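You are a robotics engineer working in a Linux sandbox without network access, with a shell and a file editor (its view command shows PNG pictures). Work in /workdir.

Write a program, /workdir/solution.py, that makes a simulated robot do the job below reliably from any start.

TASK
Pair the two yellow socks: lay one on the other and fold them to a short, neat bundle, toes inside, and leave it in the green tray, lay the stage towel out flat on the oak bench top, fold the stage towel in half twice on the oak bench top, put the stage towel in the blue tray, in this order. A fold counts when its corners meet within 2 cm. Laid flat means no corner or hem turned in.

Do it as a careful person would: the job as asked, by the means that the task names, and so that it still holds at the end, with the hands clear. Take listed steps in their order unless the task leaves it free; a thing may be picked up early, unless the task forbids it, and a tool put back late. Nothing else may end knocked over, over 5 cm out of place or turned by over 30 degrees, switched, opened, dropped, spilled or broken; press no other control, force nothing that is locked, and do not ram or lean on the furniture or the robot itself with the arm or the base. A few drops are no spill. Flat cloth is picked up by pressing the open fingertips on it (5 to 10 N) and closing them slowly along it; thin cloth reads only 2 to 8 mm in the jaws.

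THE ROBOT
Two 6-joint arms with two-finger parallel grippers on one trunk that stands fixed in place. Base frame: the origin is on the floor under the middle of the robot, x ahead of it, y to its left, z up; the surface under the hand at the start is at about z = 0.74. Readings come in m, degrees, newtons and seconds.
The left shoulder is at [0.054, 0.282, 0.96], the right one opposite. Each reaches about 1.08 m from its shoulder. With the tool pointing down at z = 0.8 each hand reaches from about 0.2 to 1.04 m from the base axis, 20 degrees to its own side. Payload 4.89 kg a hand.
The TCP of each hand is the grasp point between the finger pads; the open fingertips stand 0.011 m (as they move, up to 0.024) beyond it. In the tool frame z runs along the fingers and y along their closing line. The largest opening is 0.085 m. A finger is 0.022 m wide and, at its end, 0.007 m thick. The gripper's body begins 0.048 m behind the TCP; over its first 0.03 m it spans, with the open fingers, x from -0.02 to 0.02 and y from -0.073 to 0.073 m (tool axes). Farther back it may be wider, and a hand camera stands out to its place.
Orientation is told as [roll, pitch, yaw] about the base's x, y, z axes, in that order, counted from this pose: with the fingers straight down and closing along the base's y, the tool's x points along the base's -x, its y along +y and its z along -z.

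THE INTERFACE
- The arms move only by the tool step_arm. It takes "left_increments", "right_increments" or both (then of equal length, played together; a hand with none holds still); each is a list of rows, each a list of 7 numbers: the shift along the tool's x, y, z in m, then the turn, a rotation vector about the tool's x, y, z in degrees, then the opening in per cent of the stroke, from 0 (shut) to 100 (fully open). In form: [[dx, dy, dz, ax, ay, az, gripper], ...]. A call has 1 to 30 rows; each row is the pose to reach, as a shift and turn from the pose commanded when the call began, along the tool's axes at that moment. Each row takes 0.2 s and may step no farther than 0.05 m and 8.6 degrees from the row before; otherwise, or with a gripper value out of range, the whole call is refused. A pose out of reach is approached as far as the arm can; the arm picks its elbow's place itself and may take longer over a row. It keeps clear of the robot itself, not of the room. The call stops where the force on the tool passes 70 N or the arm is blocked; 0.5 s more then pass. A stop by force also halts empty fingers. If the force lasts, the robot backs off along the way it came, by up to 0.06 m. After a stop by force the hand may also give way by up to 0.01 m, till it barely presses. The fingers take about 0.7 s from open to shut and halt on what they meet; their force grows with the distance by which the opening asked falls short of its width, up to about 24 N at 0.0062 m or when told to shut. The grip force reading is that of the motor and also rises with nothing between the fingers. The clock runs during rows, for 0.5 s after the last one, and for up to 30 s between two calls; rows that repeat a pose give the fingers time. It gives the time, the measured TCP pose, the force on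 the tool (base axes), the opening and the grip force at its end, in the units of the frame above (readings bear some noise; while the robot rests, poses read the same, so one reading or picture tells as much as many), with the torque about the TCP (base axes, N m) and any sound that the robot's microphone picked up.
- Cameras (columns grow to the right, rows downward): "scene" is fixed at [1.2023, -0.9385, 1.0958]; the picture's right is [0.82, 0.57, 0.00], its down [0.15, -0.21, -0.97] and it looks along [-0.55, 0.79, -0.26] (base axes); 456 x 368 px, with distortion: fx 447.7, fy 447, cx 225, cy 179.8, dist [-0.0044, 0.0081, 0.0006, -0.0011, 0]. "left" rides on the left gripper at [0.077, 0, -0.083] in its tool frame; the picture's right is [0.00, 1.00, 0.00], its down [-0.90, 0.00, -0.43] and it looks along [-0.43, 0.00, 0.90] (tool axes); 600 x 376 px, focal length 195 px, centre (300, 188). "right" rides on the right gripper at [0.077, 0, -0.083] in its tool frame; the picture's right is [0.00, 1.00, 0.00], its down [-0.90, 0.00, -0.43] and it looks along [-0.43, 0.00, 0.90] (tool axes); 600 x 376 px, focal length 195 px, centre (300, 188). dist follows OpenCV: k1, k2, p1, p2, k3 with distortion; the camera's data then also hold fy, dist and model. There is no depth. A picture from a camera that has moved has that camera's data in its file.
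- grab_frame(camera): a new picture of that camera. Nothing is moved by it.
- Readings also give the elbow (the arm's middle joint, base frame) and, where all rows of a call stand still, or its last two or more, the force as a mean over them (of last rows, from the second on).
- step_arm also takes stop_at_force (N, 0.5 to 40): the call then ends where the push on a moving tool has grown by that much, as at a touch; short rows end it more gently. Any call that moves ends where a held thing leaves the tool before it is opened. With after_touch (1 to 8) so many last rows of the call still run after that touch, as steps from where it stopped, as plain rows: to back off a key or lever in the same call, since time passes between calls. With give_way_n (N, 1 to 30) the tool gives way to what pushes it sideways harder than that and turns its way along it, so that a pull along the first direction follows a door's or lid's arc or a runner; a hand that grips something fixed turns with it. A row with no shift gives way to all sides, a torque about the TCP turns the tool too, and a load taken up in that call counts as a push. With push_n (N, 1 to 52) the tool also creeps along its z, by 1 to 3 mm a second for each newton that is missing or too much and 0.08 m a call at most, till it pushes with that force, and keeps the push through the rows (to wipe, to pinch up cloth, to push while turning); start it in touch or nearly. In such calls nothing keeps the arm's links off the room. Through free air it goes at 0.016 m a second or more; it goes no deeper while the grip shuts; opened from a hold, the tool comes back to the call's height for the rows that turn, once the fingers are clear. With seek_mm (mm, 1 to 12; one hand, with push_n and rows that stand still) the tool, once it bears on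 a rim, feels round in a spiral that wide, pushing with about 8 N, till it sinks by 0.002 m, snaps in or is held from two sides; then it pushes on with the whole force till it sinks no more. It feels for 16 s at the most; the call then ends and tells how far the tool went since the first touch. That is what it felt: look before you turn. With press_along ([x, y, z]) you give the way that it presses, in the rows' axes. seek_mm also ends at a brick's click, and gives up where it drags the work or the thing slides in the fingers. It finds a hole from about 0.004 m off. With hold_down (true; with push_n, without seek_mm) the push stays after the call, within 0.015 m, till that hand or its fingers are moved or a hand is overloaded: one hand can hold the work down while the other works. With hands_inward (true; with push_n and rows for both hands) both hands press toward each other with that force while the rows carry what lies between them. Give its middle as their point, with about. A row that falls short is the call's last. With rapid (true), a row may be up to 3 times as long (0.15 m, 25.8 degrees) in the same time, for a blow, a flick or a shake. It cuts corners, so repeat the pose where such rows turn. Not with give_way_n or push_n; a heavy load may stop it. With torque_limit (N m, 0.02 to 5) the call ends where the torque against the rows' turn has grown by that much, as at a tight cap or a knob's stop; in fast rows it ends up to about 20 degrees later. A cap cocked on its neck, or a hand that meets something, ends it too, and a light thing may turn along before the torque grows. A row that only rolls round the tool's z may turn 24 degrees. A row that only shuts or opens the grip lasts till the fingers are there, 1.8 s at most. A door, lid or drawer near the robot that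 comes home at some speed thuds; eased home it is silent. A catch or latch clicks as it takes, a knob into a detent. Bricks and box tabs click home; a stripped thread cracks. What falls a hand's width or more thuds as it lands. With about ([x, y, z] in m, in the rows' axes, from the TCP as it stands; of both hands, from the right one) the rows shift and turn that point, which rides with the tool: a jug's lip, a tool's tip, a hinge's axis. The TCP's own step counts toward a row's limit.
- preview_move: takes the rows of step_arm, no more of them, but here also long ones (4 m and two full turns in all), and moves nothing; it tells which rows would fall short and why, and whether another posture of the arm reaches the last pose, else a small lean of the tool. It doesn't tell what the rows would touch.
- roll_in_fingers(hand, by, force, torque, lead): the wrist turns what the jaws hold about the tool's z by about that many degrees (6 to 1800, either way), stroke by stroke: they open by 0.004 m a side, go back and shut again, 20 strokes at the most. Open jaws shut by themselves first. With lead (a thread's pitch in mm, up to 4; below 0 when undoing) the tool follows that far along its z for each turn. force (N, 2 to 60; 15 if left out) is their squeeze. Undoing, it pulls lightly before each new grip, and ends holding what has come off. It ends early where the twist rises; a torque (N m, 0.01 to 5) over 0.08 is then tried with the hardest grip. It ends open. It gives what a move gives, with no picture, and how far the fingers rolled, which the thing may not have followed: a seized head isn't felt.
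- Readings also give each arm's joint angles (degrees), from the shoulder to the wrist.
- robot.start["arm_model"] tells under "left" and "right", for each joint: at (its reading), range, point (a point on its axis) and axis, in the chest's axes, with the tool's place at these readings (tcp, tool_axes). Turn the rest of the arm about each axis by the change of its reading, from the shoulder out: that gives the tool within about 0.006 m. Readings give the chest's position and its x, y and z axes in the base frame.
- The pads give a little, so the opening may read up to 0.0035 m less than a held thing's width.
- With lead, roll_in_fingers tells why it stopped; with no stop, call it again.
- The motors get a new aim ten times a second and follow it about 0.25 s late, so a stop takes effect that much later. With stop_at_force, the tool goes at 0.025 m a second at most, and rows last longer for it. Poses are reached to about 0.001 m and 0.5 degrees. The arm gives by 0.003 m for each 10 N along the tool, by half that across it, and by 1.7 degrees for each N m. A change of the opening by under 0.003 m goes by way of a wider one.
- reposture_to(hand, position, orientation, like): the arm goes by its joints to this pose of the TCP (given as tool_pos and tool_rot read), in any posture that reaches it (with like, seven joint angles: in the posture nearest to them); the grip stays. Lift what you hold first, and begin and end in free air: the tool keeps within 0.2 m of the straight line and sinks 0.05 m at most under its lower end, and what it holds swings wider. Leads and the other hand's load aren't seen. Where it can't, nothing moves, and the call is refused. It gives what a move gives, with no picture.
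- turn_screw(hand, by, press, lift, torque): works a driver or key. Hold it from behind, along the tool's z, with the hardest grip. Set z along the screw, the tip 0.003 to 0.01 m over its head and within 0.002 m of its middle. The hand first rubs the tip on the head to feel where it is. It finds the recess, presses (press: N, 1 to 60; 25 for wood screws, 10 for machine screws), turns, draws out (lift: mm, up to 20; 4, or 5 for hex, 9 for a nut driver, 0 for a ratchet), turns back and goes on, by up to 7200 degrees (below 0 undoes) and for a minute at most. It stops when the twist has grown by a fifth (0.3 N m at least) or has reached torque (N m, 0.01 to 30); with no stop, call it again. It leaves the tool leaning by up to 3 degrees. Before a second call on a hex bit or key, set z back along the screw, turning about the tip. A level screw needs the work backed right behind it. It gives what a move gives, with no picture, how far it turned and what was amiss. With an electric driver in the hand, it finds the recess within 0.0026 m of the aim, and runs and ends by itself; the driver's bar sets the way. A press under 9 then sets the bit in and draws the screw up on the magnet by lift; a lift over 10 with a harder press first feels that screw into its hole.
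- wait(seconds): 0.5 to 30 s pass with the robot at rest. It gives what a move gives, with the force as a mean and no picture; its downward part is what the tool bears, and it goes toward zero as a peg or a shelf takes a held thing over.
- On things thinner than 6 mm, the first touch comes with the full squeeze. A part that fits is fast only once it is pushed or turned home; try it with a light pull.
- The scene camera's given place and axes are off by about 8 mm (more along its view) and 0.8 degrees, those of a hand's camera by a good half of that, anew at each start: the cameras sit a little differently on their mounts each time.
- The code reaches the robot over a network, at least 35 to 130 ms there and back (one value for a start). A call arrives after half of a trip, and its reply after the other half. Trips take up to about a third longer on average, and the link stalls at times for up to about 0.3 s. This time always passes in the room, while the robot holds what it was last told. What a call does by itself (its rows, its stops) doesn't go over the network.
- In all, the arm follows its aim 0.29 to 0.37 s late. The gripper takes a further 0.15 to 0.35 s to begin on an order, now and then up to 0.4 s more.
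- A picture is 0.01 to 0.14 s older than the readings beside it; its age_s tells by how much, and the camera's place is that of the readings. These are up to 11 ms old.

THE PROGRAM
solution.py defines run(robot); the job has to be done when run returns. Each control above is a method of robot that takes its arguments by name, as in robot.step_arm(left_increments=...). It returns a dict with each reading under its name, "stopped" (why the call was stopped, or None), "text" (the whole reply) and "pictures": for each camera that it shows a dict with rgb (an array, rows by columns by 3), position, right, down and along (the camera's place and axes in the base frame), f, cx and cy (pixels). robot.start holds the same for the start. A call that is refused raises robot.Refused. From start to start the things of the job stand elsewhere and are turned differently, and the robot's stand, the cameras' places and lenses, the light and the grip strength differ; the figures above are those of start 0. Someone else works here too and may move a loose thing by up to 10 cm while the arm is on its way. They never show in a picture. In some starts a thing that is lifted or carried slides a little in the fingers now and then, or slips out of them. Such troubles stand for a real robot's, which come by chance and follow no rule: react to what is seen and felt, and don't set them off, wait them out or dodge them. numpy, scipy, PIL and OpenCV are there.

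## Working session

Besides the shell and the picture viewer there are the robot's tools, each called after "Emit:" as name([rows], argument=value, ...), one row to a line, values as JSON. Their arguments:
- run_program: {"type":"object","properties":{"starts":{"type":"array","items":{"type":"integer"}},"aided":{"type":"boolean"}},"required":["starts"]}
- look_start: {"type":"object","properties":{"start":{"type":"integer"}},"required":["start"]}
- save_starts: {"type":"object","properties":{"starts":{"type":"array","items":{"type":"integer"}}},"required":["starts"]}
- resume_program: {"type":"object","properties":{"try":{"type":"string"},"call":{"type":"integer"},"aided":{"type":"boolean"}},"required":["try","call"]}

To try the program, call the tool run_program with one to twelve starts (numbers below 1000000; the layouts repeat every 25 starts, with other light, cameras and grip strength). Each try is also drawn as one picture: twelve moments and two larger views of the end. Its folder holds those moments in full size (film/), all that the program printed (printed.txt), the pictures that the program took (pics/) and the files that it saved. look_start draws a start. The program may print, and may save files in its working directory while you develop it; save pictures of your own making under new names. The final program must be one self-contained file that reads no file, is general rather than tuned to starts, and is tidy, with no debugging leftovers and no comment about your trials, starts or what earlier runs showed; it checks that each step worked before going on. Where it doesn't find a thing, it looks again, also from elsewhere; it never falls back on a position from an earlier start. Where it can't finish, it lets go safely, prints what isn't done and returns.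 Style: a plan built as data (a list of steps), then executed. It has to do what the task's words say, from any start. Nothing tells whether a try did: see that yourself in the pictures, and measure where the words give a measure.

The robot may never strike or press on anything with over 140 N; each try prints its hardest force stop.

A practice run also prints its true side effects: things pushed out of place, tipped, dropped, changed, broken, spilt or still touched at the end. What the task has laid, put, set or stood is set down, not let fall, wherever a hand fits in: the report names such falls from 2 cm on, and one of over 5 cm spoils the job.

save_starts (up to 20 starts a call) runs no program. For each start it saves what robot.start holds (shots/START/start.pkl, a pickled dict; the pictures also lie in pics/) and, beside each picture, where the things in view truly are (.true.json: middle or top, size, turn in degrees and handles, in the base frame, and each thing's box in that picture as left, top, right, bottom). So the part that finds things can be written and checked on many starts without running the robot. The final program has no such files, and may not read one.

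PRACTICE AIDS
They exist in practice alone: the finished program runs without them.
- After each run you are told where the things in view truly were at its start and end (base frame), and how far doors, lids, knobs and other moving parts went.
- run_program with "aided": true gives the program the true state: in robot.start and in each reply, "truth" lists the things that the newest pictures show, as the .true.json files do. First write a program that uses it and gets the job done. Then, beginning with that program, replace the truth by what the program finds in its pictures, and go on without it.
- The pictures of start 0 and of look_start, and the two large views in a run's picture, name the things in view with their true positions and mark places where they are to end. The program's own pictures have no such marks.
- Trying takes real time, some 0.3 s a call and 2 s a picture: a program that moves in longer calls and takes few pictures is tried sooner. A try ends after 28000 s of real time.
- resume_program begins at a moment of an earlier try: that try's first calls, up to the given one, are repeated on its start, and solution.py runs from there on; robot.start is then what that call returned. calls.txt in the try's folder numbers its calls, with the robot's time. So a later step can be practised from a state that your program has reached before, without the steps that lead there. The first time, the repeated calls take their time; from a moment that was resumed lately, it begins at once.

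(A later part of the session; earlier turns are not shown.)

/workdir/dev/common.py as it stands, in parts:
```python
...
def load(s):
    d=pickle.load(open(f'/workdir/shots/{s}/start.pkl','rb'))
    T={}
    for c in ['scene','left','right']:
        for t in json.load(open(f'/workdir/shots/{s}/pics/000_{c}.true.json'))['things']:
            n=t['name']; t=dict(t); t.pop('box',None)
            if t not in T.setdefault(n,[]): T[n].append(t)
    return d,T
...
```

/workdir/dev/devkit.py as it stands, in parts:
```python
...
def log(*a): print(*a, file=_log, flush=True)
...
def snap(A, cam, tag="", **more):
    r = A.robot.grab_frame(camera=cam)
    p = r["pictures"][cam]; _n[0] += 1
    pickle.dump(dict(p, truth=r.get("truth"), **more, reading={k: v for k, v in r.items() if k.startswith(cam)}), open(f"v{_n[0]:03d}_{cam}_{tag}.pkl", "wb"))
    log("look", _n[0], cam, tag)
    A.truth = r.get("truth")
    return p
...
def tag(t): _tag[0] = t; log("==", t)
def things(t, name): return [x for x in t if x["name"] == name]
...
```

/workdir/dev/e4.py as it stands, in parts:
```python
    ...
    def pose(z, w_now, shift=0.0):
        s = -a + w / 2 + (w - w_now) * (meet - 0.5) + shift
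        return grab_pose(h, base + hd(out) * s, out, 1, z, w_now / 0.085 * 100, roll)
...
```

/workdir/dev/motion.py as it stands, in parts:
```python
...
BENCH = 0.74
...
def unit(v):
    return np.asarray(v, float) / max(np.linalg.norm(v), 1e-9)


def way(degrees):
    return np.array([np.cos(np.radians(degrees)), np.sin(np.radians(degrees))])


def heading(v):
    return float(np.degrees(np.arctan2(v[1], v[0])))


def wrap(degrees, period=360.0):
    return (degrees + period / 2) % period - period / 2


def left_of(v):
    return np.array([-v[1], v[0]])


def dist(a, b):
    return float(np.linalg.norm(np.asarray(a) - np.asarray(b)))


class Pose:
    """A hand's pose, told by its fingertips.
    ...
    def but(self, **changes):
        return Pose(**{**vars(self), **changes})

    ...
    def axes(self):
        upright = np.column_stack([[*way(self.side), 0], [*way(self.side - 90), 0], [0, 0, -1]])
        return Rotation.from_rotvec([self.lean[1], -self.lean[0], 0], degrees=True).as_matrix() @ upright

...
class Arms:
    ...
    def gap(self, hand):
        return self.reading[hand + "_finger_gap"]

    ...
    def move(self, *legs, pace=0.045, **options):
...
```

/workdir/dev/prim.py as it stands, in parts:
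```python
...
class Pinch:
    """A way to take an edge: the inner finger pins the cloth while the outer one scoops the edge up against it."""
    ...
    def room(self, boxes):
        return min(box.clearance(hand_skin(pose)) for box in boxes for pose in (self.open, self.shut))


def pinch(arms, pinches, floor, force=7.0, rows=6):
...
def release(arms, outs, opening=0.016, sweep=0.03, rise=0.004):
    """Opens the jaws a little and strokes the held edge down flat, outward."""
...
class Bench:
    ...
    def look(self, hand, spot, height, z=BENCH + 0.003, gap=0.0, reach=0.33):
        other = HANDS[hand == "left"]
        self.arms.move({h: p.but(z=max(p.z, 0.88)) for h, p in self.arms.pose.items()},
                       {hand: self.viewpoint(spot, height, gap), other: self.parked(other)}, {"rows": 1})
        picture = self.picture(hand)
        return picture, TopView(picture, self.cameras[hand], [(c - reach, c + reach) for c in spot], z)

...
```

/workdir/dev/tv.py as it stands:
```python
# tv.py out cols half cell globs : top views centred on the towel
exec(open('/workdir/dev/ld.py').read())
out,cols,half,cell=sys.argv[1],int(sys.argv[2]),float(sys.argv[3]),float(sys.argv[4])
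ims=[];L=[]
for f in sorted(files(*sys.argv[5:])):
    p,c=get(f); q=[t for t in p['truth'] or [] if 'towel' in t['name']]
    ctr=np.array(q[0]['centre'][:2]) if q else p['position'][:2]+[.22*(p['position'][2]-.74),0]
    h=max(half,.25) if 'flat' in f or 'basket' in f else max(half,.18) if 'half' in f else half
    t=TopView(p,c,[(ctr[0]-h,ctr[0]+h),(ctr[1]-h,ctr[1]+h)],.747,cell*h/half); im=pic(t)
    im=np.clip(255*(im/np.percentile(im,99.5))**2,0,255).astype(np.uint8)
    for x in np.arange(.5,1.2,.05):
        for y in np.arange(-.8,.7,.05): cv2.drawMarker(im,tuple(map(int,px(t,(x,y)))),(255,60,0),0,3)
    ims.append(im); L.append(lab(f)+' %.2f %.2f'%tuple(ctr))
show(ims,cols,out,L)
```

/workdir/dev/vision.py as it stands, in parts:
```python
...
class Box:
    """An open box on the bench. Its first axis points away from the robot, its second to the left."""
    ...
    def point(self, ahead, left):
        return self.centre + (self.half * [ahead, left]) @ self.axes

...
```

View /workdir/view/a.png

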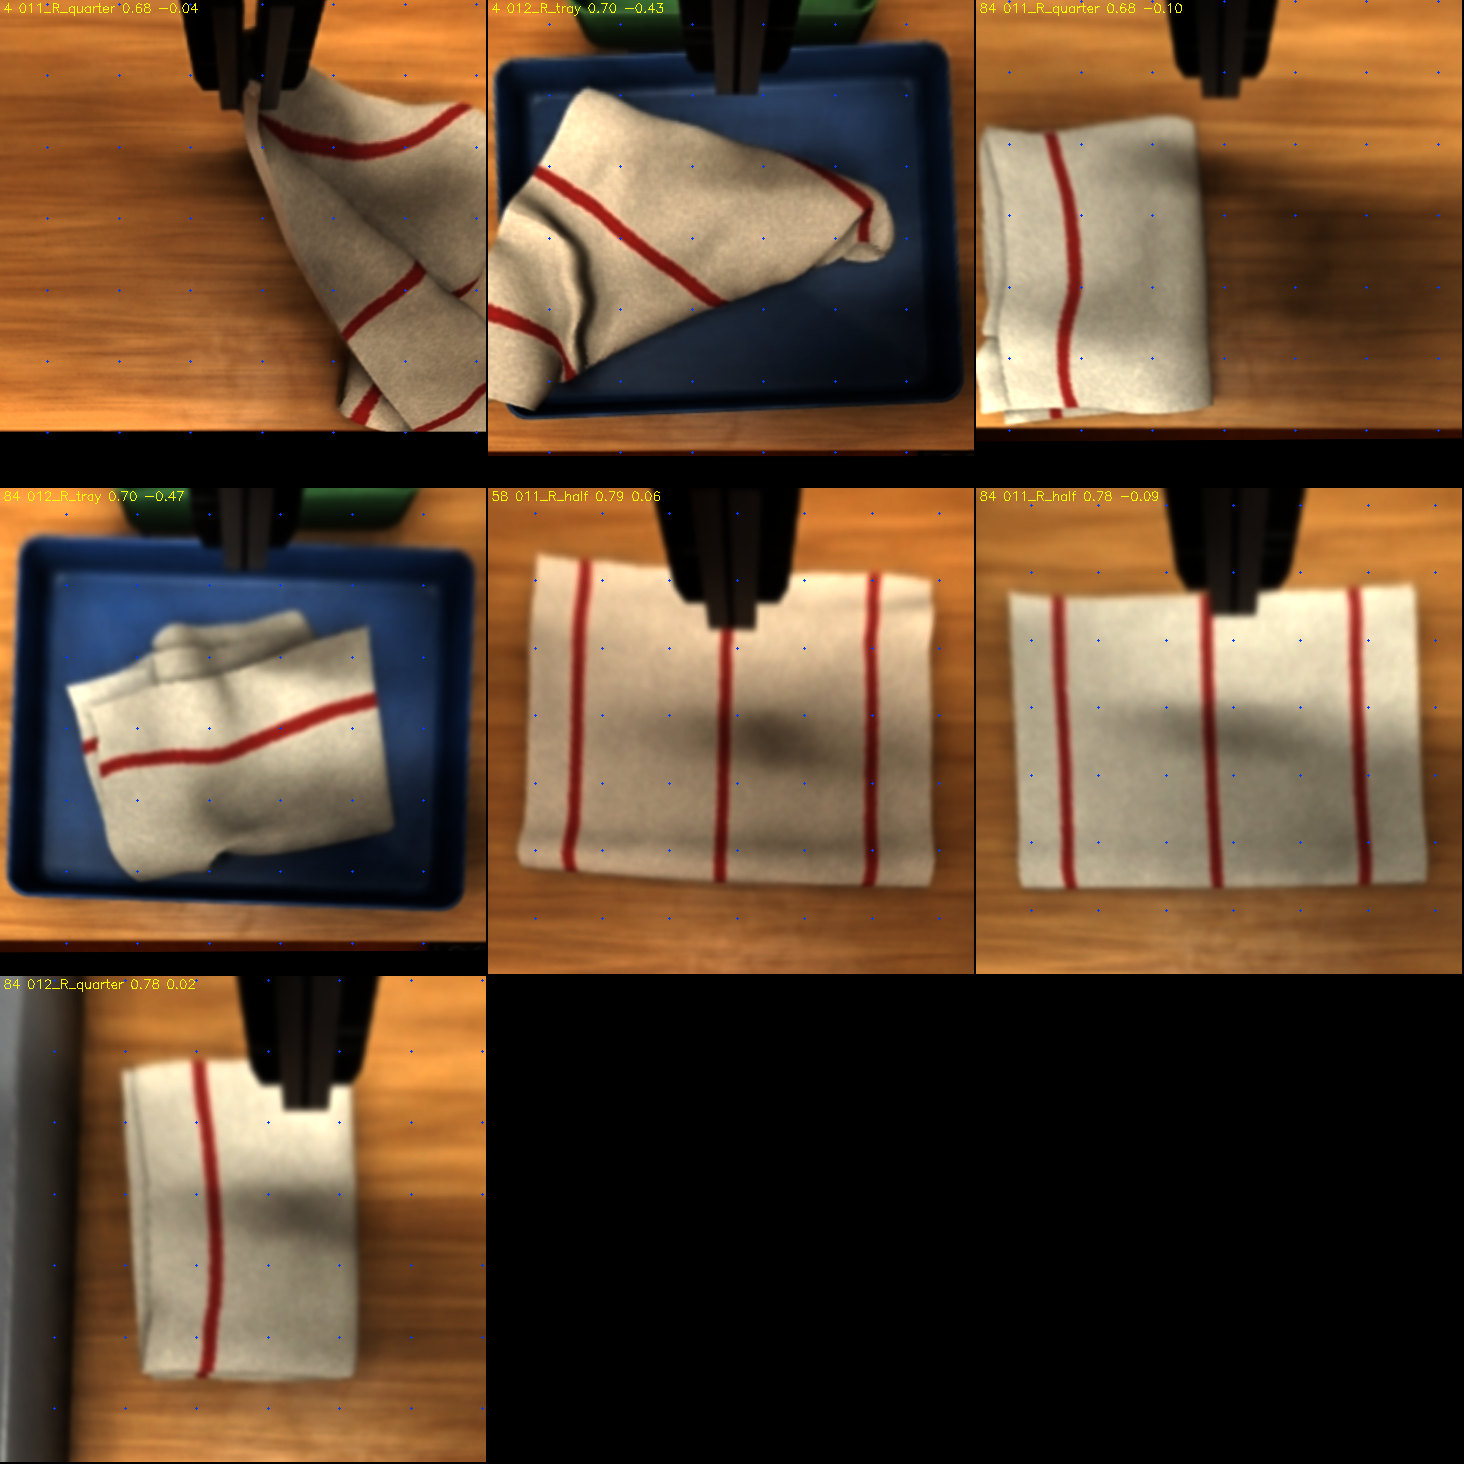

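View /workdir/view/b.png

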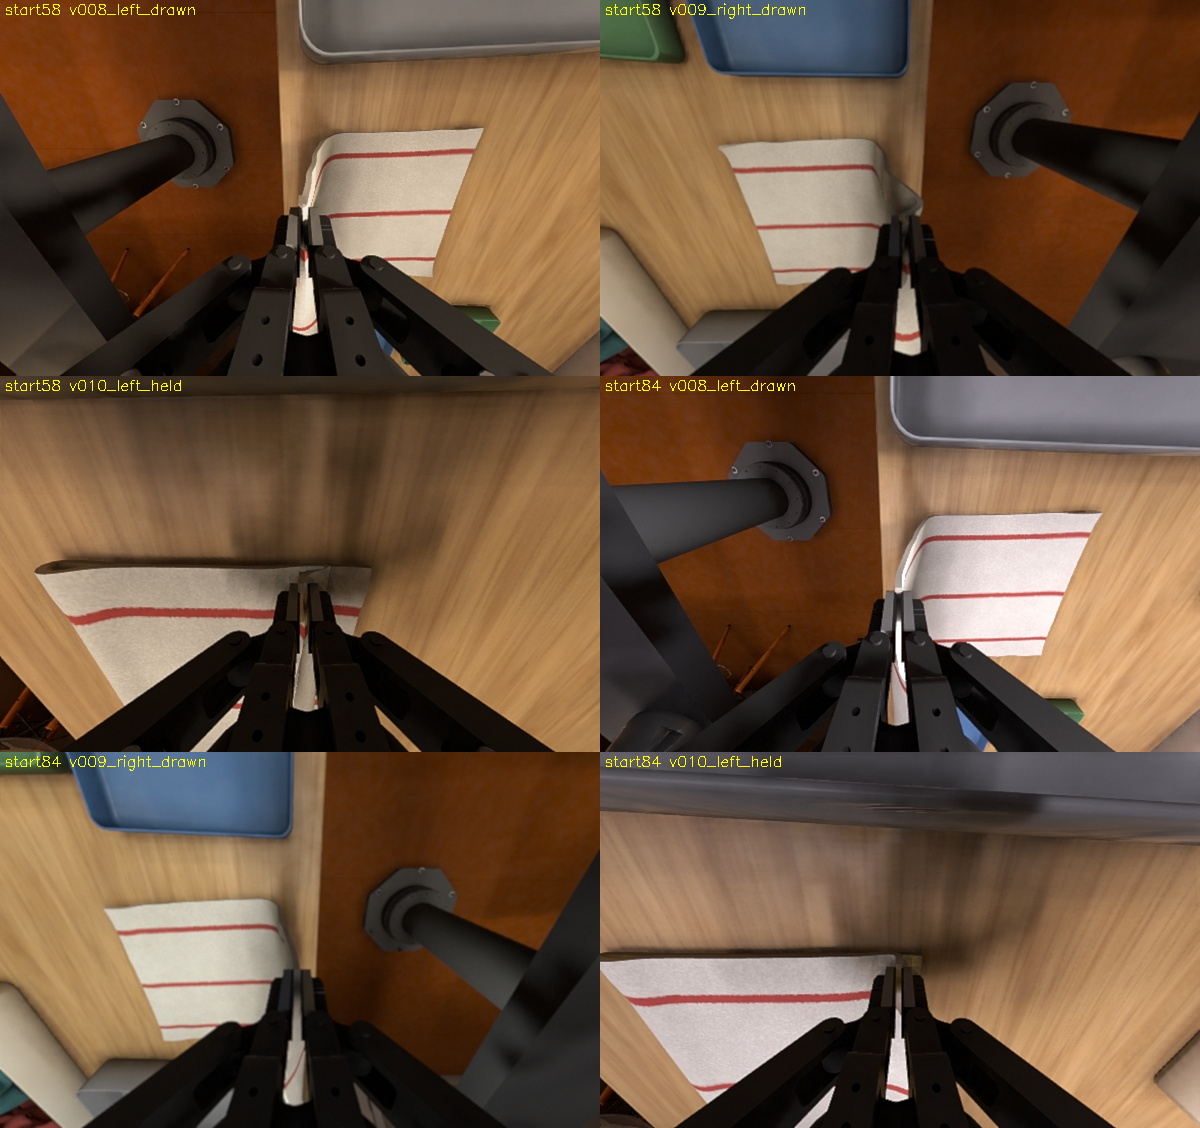

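```bash
cd /workdir/dev; python3 - <<'E'
import pickle,glob,numpy as np
for f in sorted(glob.glob('/workdir/runs/013_start[58][84]/v*.pkl'))+sorted(glob.glob('/workdir/runs/012_start84/v*.pkl')):
    if not any(k in f for k in ('flat','drawn','held','half','quarter','tray')): continue
    p=pickle.load(open(f,'rb'))
    for t in p['truth'] or []:
        if 'towel' in t['name']:
            C=np.array(t['corners']); print(f[14:], t['centre'], t['corners'], t['top_z'], np.linalg.norm((C-np.roll(C,1,0))[:,:2],axis=1).round(3))
E
cat ../runs/013_start58/calls.txt | tail -16; cat pk.py; cat mk.sh
```

```text
013_start58/v007_right_flat.pkl [0.792, 0.04, 0.743] [[0.587, -0.121, 0.743], [1.02, -0.089, 0.755], [1.001, 0.203, 0.745], [0.571, 0.174, 0.744]] 0.755 [0.295 0.434 0.293 0.431]
013_start58/v008_left_drawn.pkl [0.667, 0.045, 0.798] [[0.572, -0.092, 0.916], [0.848, -0.091, 0.756], [0.843, 0.2, 0.745], [0.581, 0.187, 0.944]] 0.945 [0.279 0.276 0.291 0.262]
013_start58/v009_right_drawn.pkl [0.667, 0.045, 0.798] [[0.572, -0.092, 0.916], [0.848, -0.091, 0.756], [0.843, 0.2, 0.745], [0.581, 0.187, 0.944]] 0.945 [0.279 0.276 0.291 0.262]
013_start58/v010_left_held.pkl [0.752, 0.051, 0.747] [[0.649, -0.101, 0.744], [0.843, -0.093, 0.748], [0.852, 0.199, 0.743], [0.652, 0.199, 0.743]] 0.771 [0.3   0.194 0.292 0.2  ]
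013_start58/v011_right_half.pkl [0.789, 0.055, 0.746] [[0.901, -0.094, 0.743], [0.915, 0.197, 0.749], [0.688, 0.207, 0.743], [0.675, -0.092, 0.743]] 0.758 [0.226 0.291 0.227 0.299]
013_start84/v007_right_flat.pkl [0.793, -0.102, 0.743] [[0.586, -0.265, 0.743], [1.02, -0.226, 0.749], [0.998, 0.065, 0.754], [0.569, 0.03, 0.744]] 0.754 [0.295 0.436 0.292 0.43 ]
013_start84/v008_left_drawn.pkl [0.682, -0.093, 0.785] [[0.581, -0.243, 0.93], [0.873, -0.23, 0.749], [0.869, 0.061, 0.748], [0.581, 0.05, 0.918]] 0.933 [0.293 0.292 0.291 0.288]
013_start84/v009_right_drawn.pkl [0.682, -0.093, 0.785] [[0.581, -0.243, 0.93], [0.873, -0.23, 0.749], [0.869, 0.061, 0.748], [0.581, 0.05, 0.918]] 0.933 [0.293 0.292 0.291 0.288]
013_start84/v010_left_held.pkl [0.765, -0.089, 0.746] [[0.657, -0.242, 0.745], [0.865, -0.237, 0.743], [0.869, 0.06, 0.743], [0.653, 0.057, 0.743]] 0.76 [0.299 0.208 0.297 0.216]
013_start84/v011_right_half.pkl [0.783, -0.089, 0.746] [[0.674, -0.243, 0.745], [0.89, -0.236, 0.745], [0.886, 0.063, 0.743], [0.669, 0.057, 0.743]] 0.754 [0.3   0.216 0.299 0.217]
013_start84/v012_right_quarter.pkl [0.783, 0.018, 0.751] [[0.674, -0.058, 0.75], [0.89, -0.056, 0.753], [0.882, 0.099, 0.757], [0.674, 0.082, 0.743]] 0.772 [0.14  0.216 0.155 0.209]
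013_start84/v014_right_tray.pkl [0.783, 0.018, 0.751] [[0.674, -0.058, 0.75], [0.89, -0.056, 0.753], [0.882, 0.099, 0.757], [0.674, 0.082, 0.743]] 0.772 [0.14  0.216 0.155 0.209]
25 81.3 s step_arm
26 84.1 s step_arm
27 88.3 s step_arm
28 88.4 s grab_frame
29 91.8 s step_arm
30 93.6 s step_arm
31 97.3 s step_arm
32 101.2 s step_arm
33 101.3 s grab_frame
34 101.5 s grab_frame
35 105.6 s step_arm
36 105.7 s grab_frame
37 108.7 s step_arm
38 112.6 s step_arm
39 112.7 s grab_frame
40 119.3 s step_arm
# pk.py out cols scale pkl-globs...
import sys,cv2,numpy as np,glob,os,pickle
out,cols,sc=sys.argv[1],int(sys.argv[2]),float(sys.argv[3])
fs=[f for a in sys.argv[4:] for f in sorted(glob.glob(a))]
ims=[]
for f in fs:
    im=np.ascontiguousarray(pickle.load(open(f,'rb'))['rgb'][...,::-1]); im=cv2.resize(im,None,fx=sc,fy=sc,interpolation=cv2.INTER_AREA if sc<1 else cv2.INTER_CUBIC)
    cv2.putText(im,f.split('/')[-2][-7:]+' '+os.path.basename(f)[:-4],(4,14),0,0.5,(0,255,255),1); ims.append(im)
H=max(i.shape[0] for i in ims);W=max(i.shape[1] for i in ims)
ims=[cv2.copyMakeBorder(i,0,H-i.shape[0],0,W-i.shape[1],0) for i in ims]
while len(ims)%cols: ims.append(ims[0]*0)
cv2.imwrite('/workdir/view/'+out+'.png',np.vstack([np.hstack(ims[i:i+cols]) for i in range(0,len(ims),cols)]))
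#!/bin/sh
cd /workdir/dev; cat head.py motion.py vision.py socksee.py towelsee.py prim.py devkit.py "$@" > ../solution.py; python3 -m py_compile ../solution.py
```

```bash
cd /workdir/dev; cat > ex.py <<'E'
def variant():
    q = open("/workdir/dev/queue.txt").read().split(); open("/workdir/dev/queue.txt", "w").write(" ".join(q[1:])); log("variant", q[0]); print("variant", q[0]); return q[0]
def true_box(t, name, h, grow):
    q = things(t, name)[0]; c = np.array((q.get("top") or q["centre"])[:2]); a = way(q["yaw"]); b = left_of(a)
    return Box([c + a * i * (q["size"][0] / 2 + grow) + b * j * (q["size"][1] / 2 + grow) for i in (-1, 1) for j in (-1, 1)], h)
def resumed(robot):
    B = Bench(robot); t = robot.start["truth"]
    B.boxes = {"blue": true_box(t, "blue tray inside", 0.035, 0.004), "basket": true_box(t, "grey basket", 0.07, 0)}
    B.middle = (B.boxes["blue"].point(0, 1)[1] + B.boxes["basket"].point(0, -1)[1]) / 2
    B.arms.truth = t
    return B
def true_quad(A, say=""):
    q = things(A.truth, "stage towel")[0]; C = np.array(q["corners"]); m = C[:, :2].mean(0)
    C = C[np.argsort([(heading(c[:2] - m) + 180) % 360 for c in C])]
    line = f"{say} {C.tolist()} top {q['top_z']} sides {np.linalg.norm((C - np.roll(C, 1, 0))[:, :2], axis=1).round(3)}"
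    log(line); print(line)
    return C[:, :2]
def best_pinch(B, hand, edge, out, prefer, *a, **k):
    c = [Pinch(hand, edge, out, heading(out) + s, *a, **k) for s in (90, -90)]
    c.sort(key=lambda p: abs(wrap(p.open.side - prefer)))
    log("pinch", hand, edge.round(3), "room", [round(float(p.room(B.boxes.values())), 3) for p in c], c[0].open.side)
    return c[0]
E
cat > e10.py <<'E'
def main(robot):
    B = resumed(robot); A = B.arms; v = variant().split(",")
    C = true_quad(A, "quarter"); T = B.boxes["blue"]
    i = {"c2": 0, "hem": 1, "open": 2, "c1": 3}[v[0]]
    e = (C[i] + C[(i + 1) % 4]) / 2; f = (C[(i + 2) % 4] + C[(i + 3) % 4]) / 2
    o = -left_of(unit(C[(i + 1) % 4] - C[i])); ins = float(v[1]); length = dist(e, f)
    e = e + o * 0.003
    d = -T.axes[1] if i % 2 else T.axes[0]
    turn = wrap(heading(d) - heading(o))
    p = best_pinch(B, "right", e, o, 190 - turn / 2, ins, ins + 0.015, 8)
    A.move({"right": p.open.but(z=0.86)}); pinch(A, [p], BENCH + 0.004)
    print("gap", A.gap("right"))
    s = A.pose["right"]; hang = length - ins
    half = T.half[i % 2] - 0.004
    goal = Pose(T.centre + d * (min(half - 0.02, length / 2 + 0.012) - ins), 0.763, s.side + turn)
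    A.move({"right": s.but(z=0.76 + hang * 0.5, xy=s.xy - o * hang * 0.15)}, {"right": s.but(z=0.76 + hang * 0.87, xy=s.xy - o * hang * 0.5)}, {"right": s.but(z=0.8 + hang, xy=s.xy - o * hang * 0.7)}, pace=0.03)
    if v[2] == "rim":
        a = T.centre - d * (half + 0.05)
        A.move({"right": goal.but(xy=a, z=0.8 + hang)}, {"rows": 2}); snap(A, "scene", "carry")
        A.move({"right": goal.but(xy=a + d * 0.02, z=0.765 + hang)}, {"right": goal.but(xy=a + d * 0.1, z=0.775 + hang * 0.55)}, {"right": goal.but(xy=goal.xy - d * 0.04, z=0.79)}, {"right": goal}, pace=0.025)
    else:
        a = goal.xy - d * (hang + 0.02)
        A.move({"right": goal.but(xy=a, z=0.8 + hang)}, {"rows": 2}); snap(A, "scene", "carry")
        A.move(*[{"right": goal.but(xy=a + d * (hang + 0.02) * np.cos(t), z=goal.z + (hang - 0.01) * np.sin(t))} for t in np.radians([88, 70, 54, 36, 18, 0])], pace=0.025)
    release(A, {"right": d}, 0.026, 0.035, 0.002)
    tag("tray"); B.look("right", T.centre, 0.27); true_quad(A, "tray")
E
./mk.sh ex.py e10.py; echo "hem,0.04,rim c1,0.04,rim c2,0.04,in hem,0.04,in" > queue.txt
```

```text
(no output)
```

Emit:
resume_program(try="013_start84", call=47, aided=true)

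```text
start 84: the program ran to its end; ended at 155 s after 10 calls; force stops 0; side effects: none; picture: runs/014_start84/film.png
truly, at the start (base frame, m): green tray inside top [0.929, -0.488, 0.744], turned -89.0 degrees; yellow sock middle [0.681, -0.118, 0.742]; yellow sock middle [0.891, -0.104, 0.743]; stage towel middle [0.809, 0.302, 0.768]; oak bench top top [0.949, -0.25, 0.74], turned -90.0 degrees; blue tray inside top [0.7, -0.472, 0.744], turned -92.0 degrees; grey basket middle [0.81, 0.305, 0.775], turned -92.0 degrees; blue tray middle [0.7, -0.472, 0.757], turned -92.0 degrees
truly, at the end (base frame, m): green tray inside top [0.929, -0.488, 0.744], turned -89.0 degrees; yellow sock middle [0.8, -0.905, 0.753]; yellow sock middle [0.785, -0.88, 0.764]; stage towel middle [0.687, -0.49, 0.758]; oak bench top top [0.949, -0.25, 0.74], turned -90.0 degrees; blue tray inside top [0.7, -0.472, 0.744], turned -92.0 degrees; blue tray middle [0.7, -0.472, 0.757], turned -92.0 degrees; green tray middle [0.929, -0.488, 0.757], turned -89.0 degrees; grey basket middle [0.81, 0.305, 0.775], turned -92.0 degrees
variant hem,0.04,rim
quarter [[0.665, -0.042, 0.743], [0.877, -0.07, 0.745], [0.877, 0.082, 0.751], [0.671, 0.084, 0.743]] top 0.78 sides [0.126 0.214 0.152 0.206]
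gap 0.0098
tray [[0.617, -0.595, 0.758], [0.769, -0.586, 0.747], [0.757, -0.386, 0.776], [0.616, -0.386, 0.763]] top 0.778 sides [0.209 0.152 0.2   0.141]
```

Emit:
resume_program(try="013_start84", call=47, aided=true)

```text
start 84: the program ran to its end; ended at 154 s after 10 calls; force stops 0; side effects: none; picture: runs/015_start84/film.png
truly, at the start (base frame, m): green tray inside top [0.929, -0.488, 0.744], turned -89.0 degrees; yellow sock middle [0.681, -0.118, 0.742]; yellow sock middle [0.891, -0.104, 0.743]; stage towel middle [0.809, 0.302, 0.768]; oak bench top top [0.949, -0.25, 0.74], turned -90.0 degrees; blue tray inside top [0.7, -0.472, 0.744], turned -92.0 degrees; grey basket middle [0.81, 0.305, 0.775], turned -92.0 degrees; blue tray middle [0.7, -0.472, 0.757], turned -92.0 degrees
truly, at the end (base frame, m): green tray inside top [0.929, -0.488, 0.744], turned -89.0 degrees; yellow sock middle [0.8, -0.905, 0.753]; yellow sock middle [0.785, -0.88, 0.764]; stage towel middle [0.703, -0.49, 0.756]; oak bench top top [0.949, -0.25, 0.74], turned -90.0 degrees; blue tray inside top [0.7, -0.472, 0.744], turned -92.0 degrees; blue tray middle [0.7, -0.472, 0.757], turned -92.0 degrees; green tray middle [0.929, -0.488, 0.757], turned -89.0 degrees; grey basket middle [0.81, 0.305, 0.775], turned -92.0 degrees
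variant c1,0.04,rim
quarter [[0.665, -0.042, 0.743], [0.877, -0.07, 0.745], [0.877, 0.082, 0.751], [0.671, 0.084, 0.743]] top 0.78 sides [0.126 0.214 0.152 0.206]
gap 0.0117
tray [[0.629, -0.587, 0.759], [0.765, -0.601, 0.752], [0.788, -0.39, 0.752], [0.623, -0.388, 0.753]] top 0.789 sides [0.199 0.137 0.212 0.165]
```

Emit:
resume_program(try="013_start84", call=47, aided=true)

```text
start 84: the program ran to its end; ended at 153 s after 10 calls; force stops 0; side effects: none; picture: runs/016_start84/film.png
truly, at the start (base frame, m): green tray inside top [0.929, -0.488, 0.744], turned -89.0 degrees; yellow sock middle [0.681, -0.118, 0.742]; yellow sock middle [0.891, -0.104, 0.743]; stage towel middle [0.809, 0.302, 0.768]; oak bench top top [0.949, -0.25, 0.74], turned -90.0 degrees; blue tray inside top [0.7, -0.472, 0.744], turned -92.0 degrees; grey basket middle [0.81, 0.305, 0.775], turned -92.0 degrees; blue tray middle [0.7, -0.472, 0.757], turned -92.0 degrees
truly, at the end (base frame, m): green tray inside top [0.929, -0.488, 0.744], turned -89.0 degrees; yellow sock middle [0.8, -0.905, 0.753]; yellow sock middle [0.785, -0.88, 0.764]; stage towel middle [0.721, -0.482, 0.763]; oak bench top top [0.949, -0.25, 0.74], turned -90.0 degrees; blue tray middle [0.7, -0.472, 0.757], turned -92.0 degrees; green tray middle [0.929, -0.488, 0.757], turned -89.0 degrees; grey basket middle [0.81, 0.305, 0.775], turned -92.0 degrees
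variant c2,0.04,in
quarter [[0.665, -0.042, 0.743], [0.877, -0.07, 0.745], [0.877, 0.082, 0.751], [0.671, 0.084, 0.743]] top 0.78 sides [0.126 0.214 0.152 0.206]
gap 0.0141
tray [[0.675, -0.588, 0.76], [0.803, -0.566, 0.761], [0.769, -0.375, 0.765], [0.64, -0.405, 0.747]] top 0.801 sides [0.186 0.13  0.194 0.132]
```

Emit:
resume_program(try="013_start84", call=47, aided=true)

```text
start 84: the program ran to its end; ended at 155 s after 10 calls; force stops 0; side effects: none; picture: runs/017_start84/film.png
truly, at the start (base frame, m): green tray inside top [0.929, -0.488, 0.744], turned -89.0 degrees; yellow sock middle [0.681, -0.118, 0.742]; yellow sock middle [0.891, -0.104, 0.743]; stage towel middle [0.809, 0.302, 0.768]; oak bench top top [0.949, -0.25, 0.74], turned -90.0 degrees; blue tray inside top [0.7, -0.472, 0.744], turned -92.0 degrees; grey basket middle [0.81, 0.305, 0.775], turned -92.0 degrees; blue tray middle [0.7, -0.472, 0.757], turned -92.0 degrees
truly, at the end (base frame, m): green tray inside top [0.929, -0.488, 0.744], turned -89.0 degrees; yellow sock middle [0.8, -0.905, 0.753]; yellow sock middle [0.785, -0.88, 0.764]; stage towel middle [0.682, -0.501, 0.758]; oak bench top top [0.949, -0.25, 0.74], turned -90.0 degrees; blue tray inside top [0.7, -0.472, 0.744], turned -92.0 degrees; blue tray middle [0.7, -0.472, 0.757], turned -92.0 degrees; green tray middle [0.929, -0.488, 0.757], turned -89.0 degrees; grey basket middle [0.81, 0.305, 0.775], turned -92.0 degrees
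variant hem,0.04,in
quarter [[0.665, -0.042, 0.743], [0.877, -0.07, 0.745], [0.877, 0.082, 0.751], [0.671, 0.084, 0.743]] top 0.78 sides [0.126 0.214 0.152 0.206]
gap 0.0105
tray [[0.623, -0.609, 0.765], [0.766, -0.595, 0.759], [0.73, -0.378, 0.757], [0.605, -0.4, 0.747]] top 0.783 sides [0.21  0.144 0.22  0.127]
```

```bash
cd /workdir/dev; python3 tv.py a 4 0.15 0.0008 '01[4-7]*/v*tray*'; python3 pk.py b 4 0.9 '../runs/01[4-7]*/v*carry*'; ls ../runs/014_start84 ../runs/014_start84/pics
```

```text
../runs/014_start84:
calls.txt
film
film.png
log.txt
pics
printed.txt
solution.py
v001_scene_carry.pkl
v002_right_tray.pkl

../runs/014_start84/pics:
066_right.json
066_right.png
073_scene.json
073_scene.png
078_right.json
078_right.png
```

View /workdir/view/a.png

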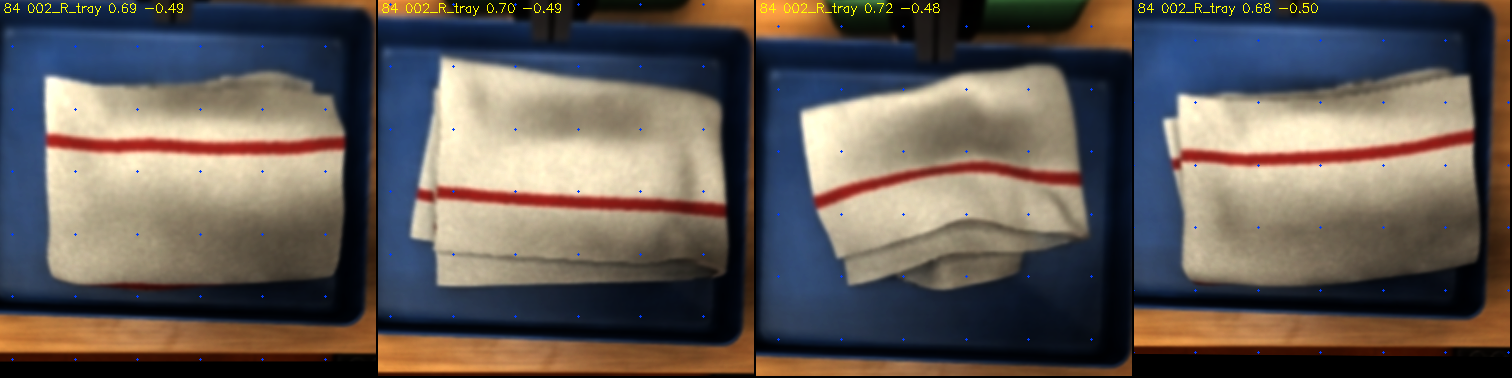

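View /workdir/view/b.png

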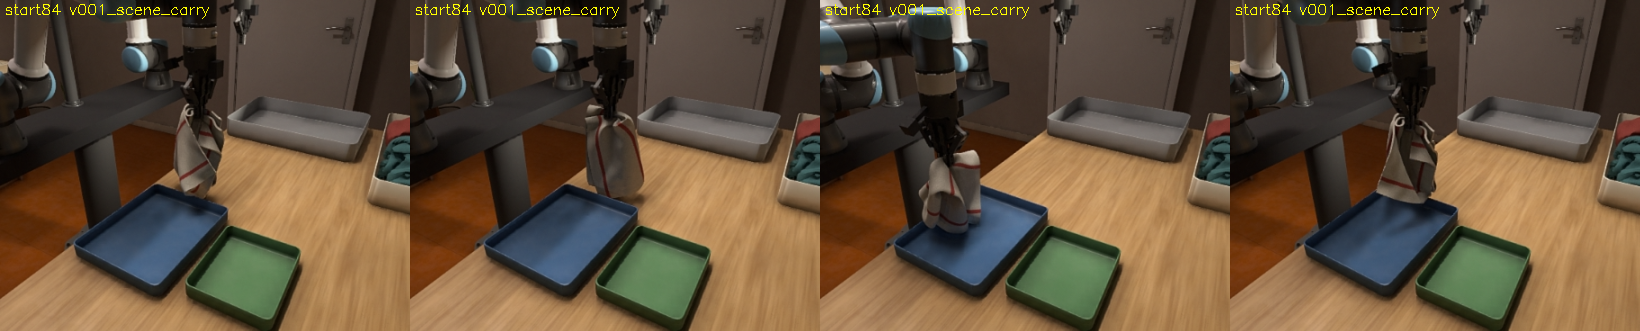

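```bash
cd /workdir/dev; python3 - <<'E'
import cv2,numpy as np,glob
ims=[]
for r in ('014','017'):
    f=sorted(glob.glob(f'/workdir/runs/{r}_start84/pics/*right.png'))[-1]; im=cv2.imread(f)[20:240,160:460]; ims.append(cv2.resize(im,None,fx=2.4,fy=2.4,interpolation=cv2.INTER_CUBIC))
f='/workdir/runs/014_start84/pics/066_right.png'; im=cv2.imread(f)[20:240,160:460]; ims.append(cv2.resize(im,None,fx=2.4,fy=2.4,interpolation=cv2.INTER_CUBIC)); ims.append(ims[0]*0)
cv2.imwrite('/workdir/view/a.png',np.vstack([np.hstack(ims[:2]),np.hstack(ims[2:])]))
E
cat ../runs/014_start84/log.txt | cut -c1-200; ls ../runs/014_start84/film
```

```text
variant hem,0.04,rim
quarter [[0.665, -0.042, 0.743], [0.877, -0.07, 0.745], [0.877, 0.082, 0.751], [0.671, 0.084, 0.743]] top 0.78 sides [0.126 0.214 0.152 0.206]
pinch right [0.88  0.006] room [0.114, 0.051] 270.0
[135.1 +304] n12   r: [0.868, 0.006, 0.86] s270 l[-5.0, 18.0] e[-0.2, 1.3, 2.2] F[0.3, -0.6, 0.3] gap 55.6
[136.6 +2] n4   r: [0.868, 0.006, 0.747] s270 l[-8.0, 16.0] e[-1.7, 1.7, 2.0] F[0.7, 0.2, 0.3] gap 55.6
[140.2 +11] n11 {'push_n': 7.0}  r: [0.848, 0.006, 0.747] s270 l[-8.0, 16.0] e[-1.2, 3.1, 2.3] F[1.9, 1.1, 8.1] gap 9.8
[142.8 +10] n10   r: [0.73, 0.006, 0.97] s270 l[-8.0, 16.0] e[-3.0, 3.2, -2.0] F[0.4, 0.2, 0.1] gap 9.9
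[146.3 +13] n14   r: [0.707, -0.282, 0.97] s178 l[0.0, 0.0] e[-2.2, 3.4, -1.3] F[0.1, -0.4, -0.8] gap 7.6
look 1 scene carry
[150.1 +13] n15   r: [0.697, -0.549, 0.763] s178 l[0.0, 0.0] e[0.9, 2.4, 2.5] F[-0.2, 0.6, 2.8] gap 8.2
[152.8 +7] n10   r: [0.696, -0.589, 0.833] s178 l[0.0, 0.0] e[-1.7, 0.1, -0.6] F[-0.3, 0.0, 0.1] gap 26.1
== tray
[154.7 +2] n6   l: [0.55, 0.324, 1.05] s180 l[0.0, 0.0] e[1.4, -0.0, -1.0] F[-0.8, 0.4, 0.0] gap 0.0 r: [0.718, -0.472, 0.91] s180 l[0.0, 0.0] e[-1.6, -0.5, 0.1] F[0.1, -0.2, 0.5] gap 0.0
look 2 right tray
tray [[0.617, -0.595, 0.758], [0.769, -0.586, 0.747], [0.757, -0.386, 0.776], [0.616, -0.386, 0.763]] top 0.778 sides [0.209 0.152 0.2   0.141]
00_0s.png
01_14s.png
02_31s.png
03_44s.png
04_63s.png
05_74s.png
06_87s.png
07_104s.png
08_117s.png
09_132s.png
10_146s.png
11_155s.png
```

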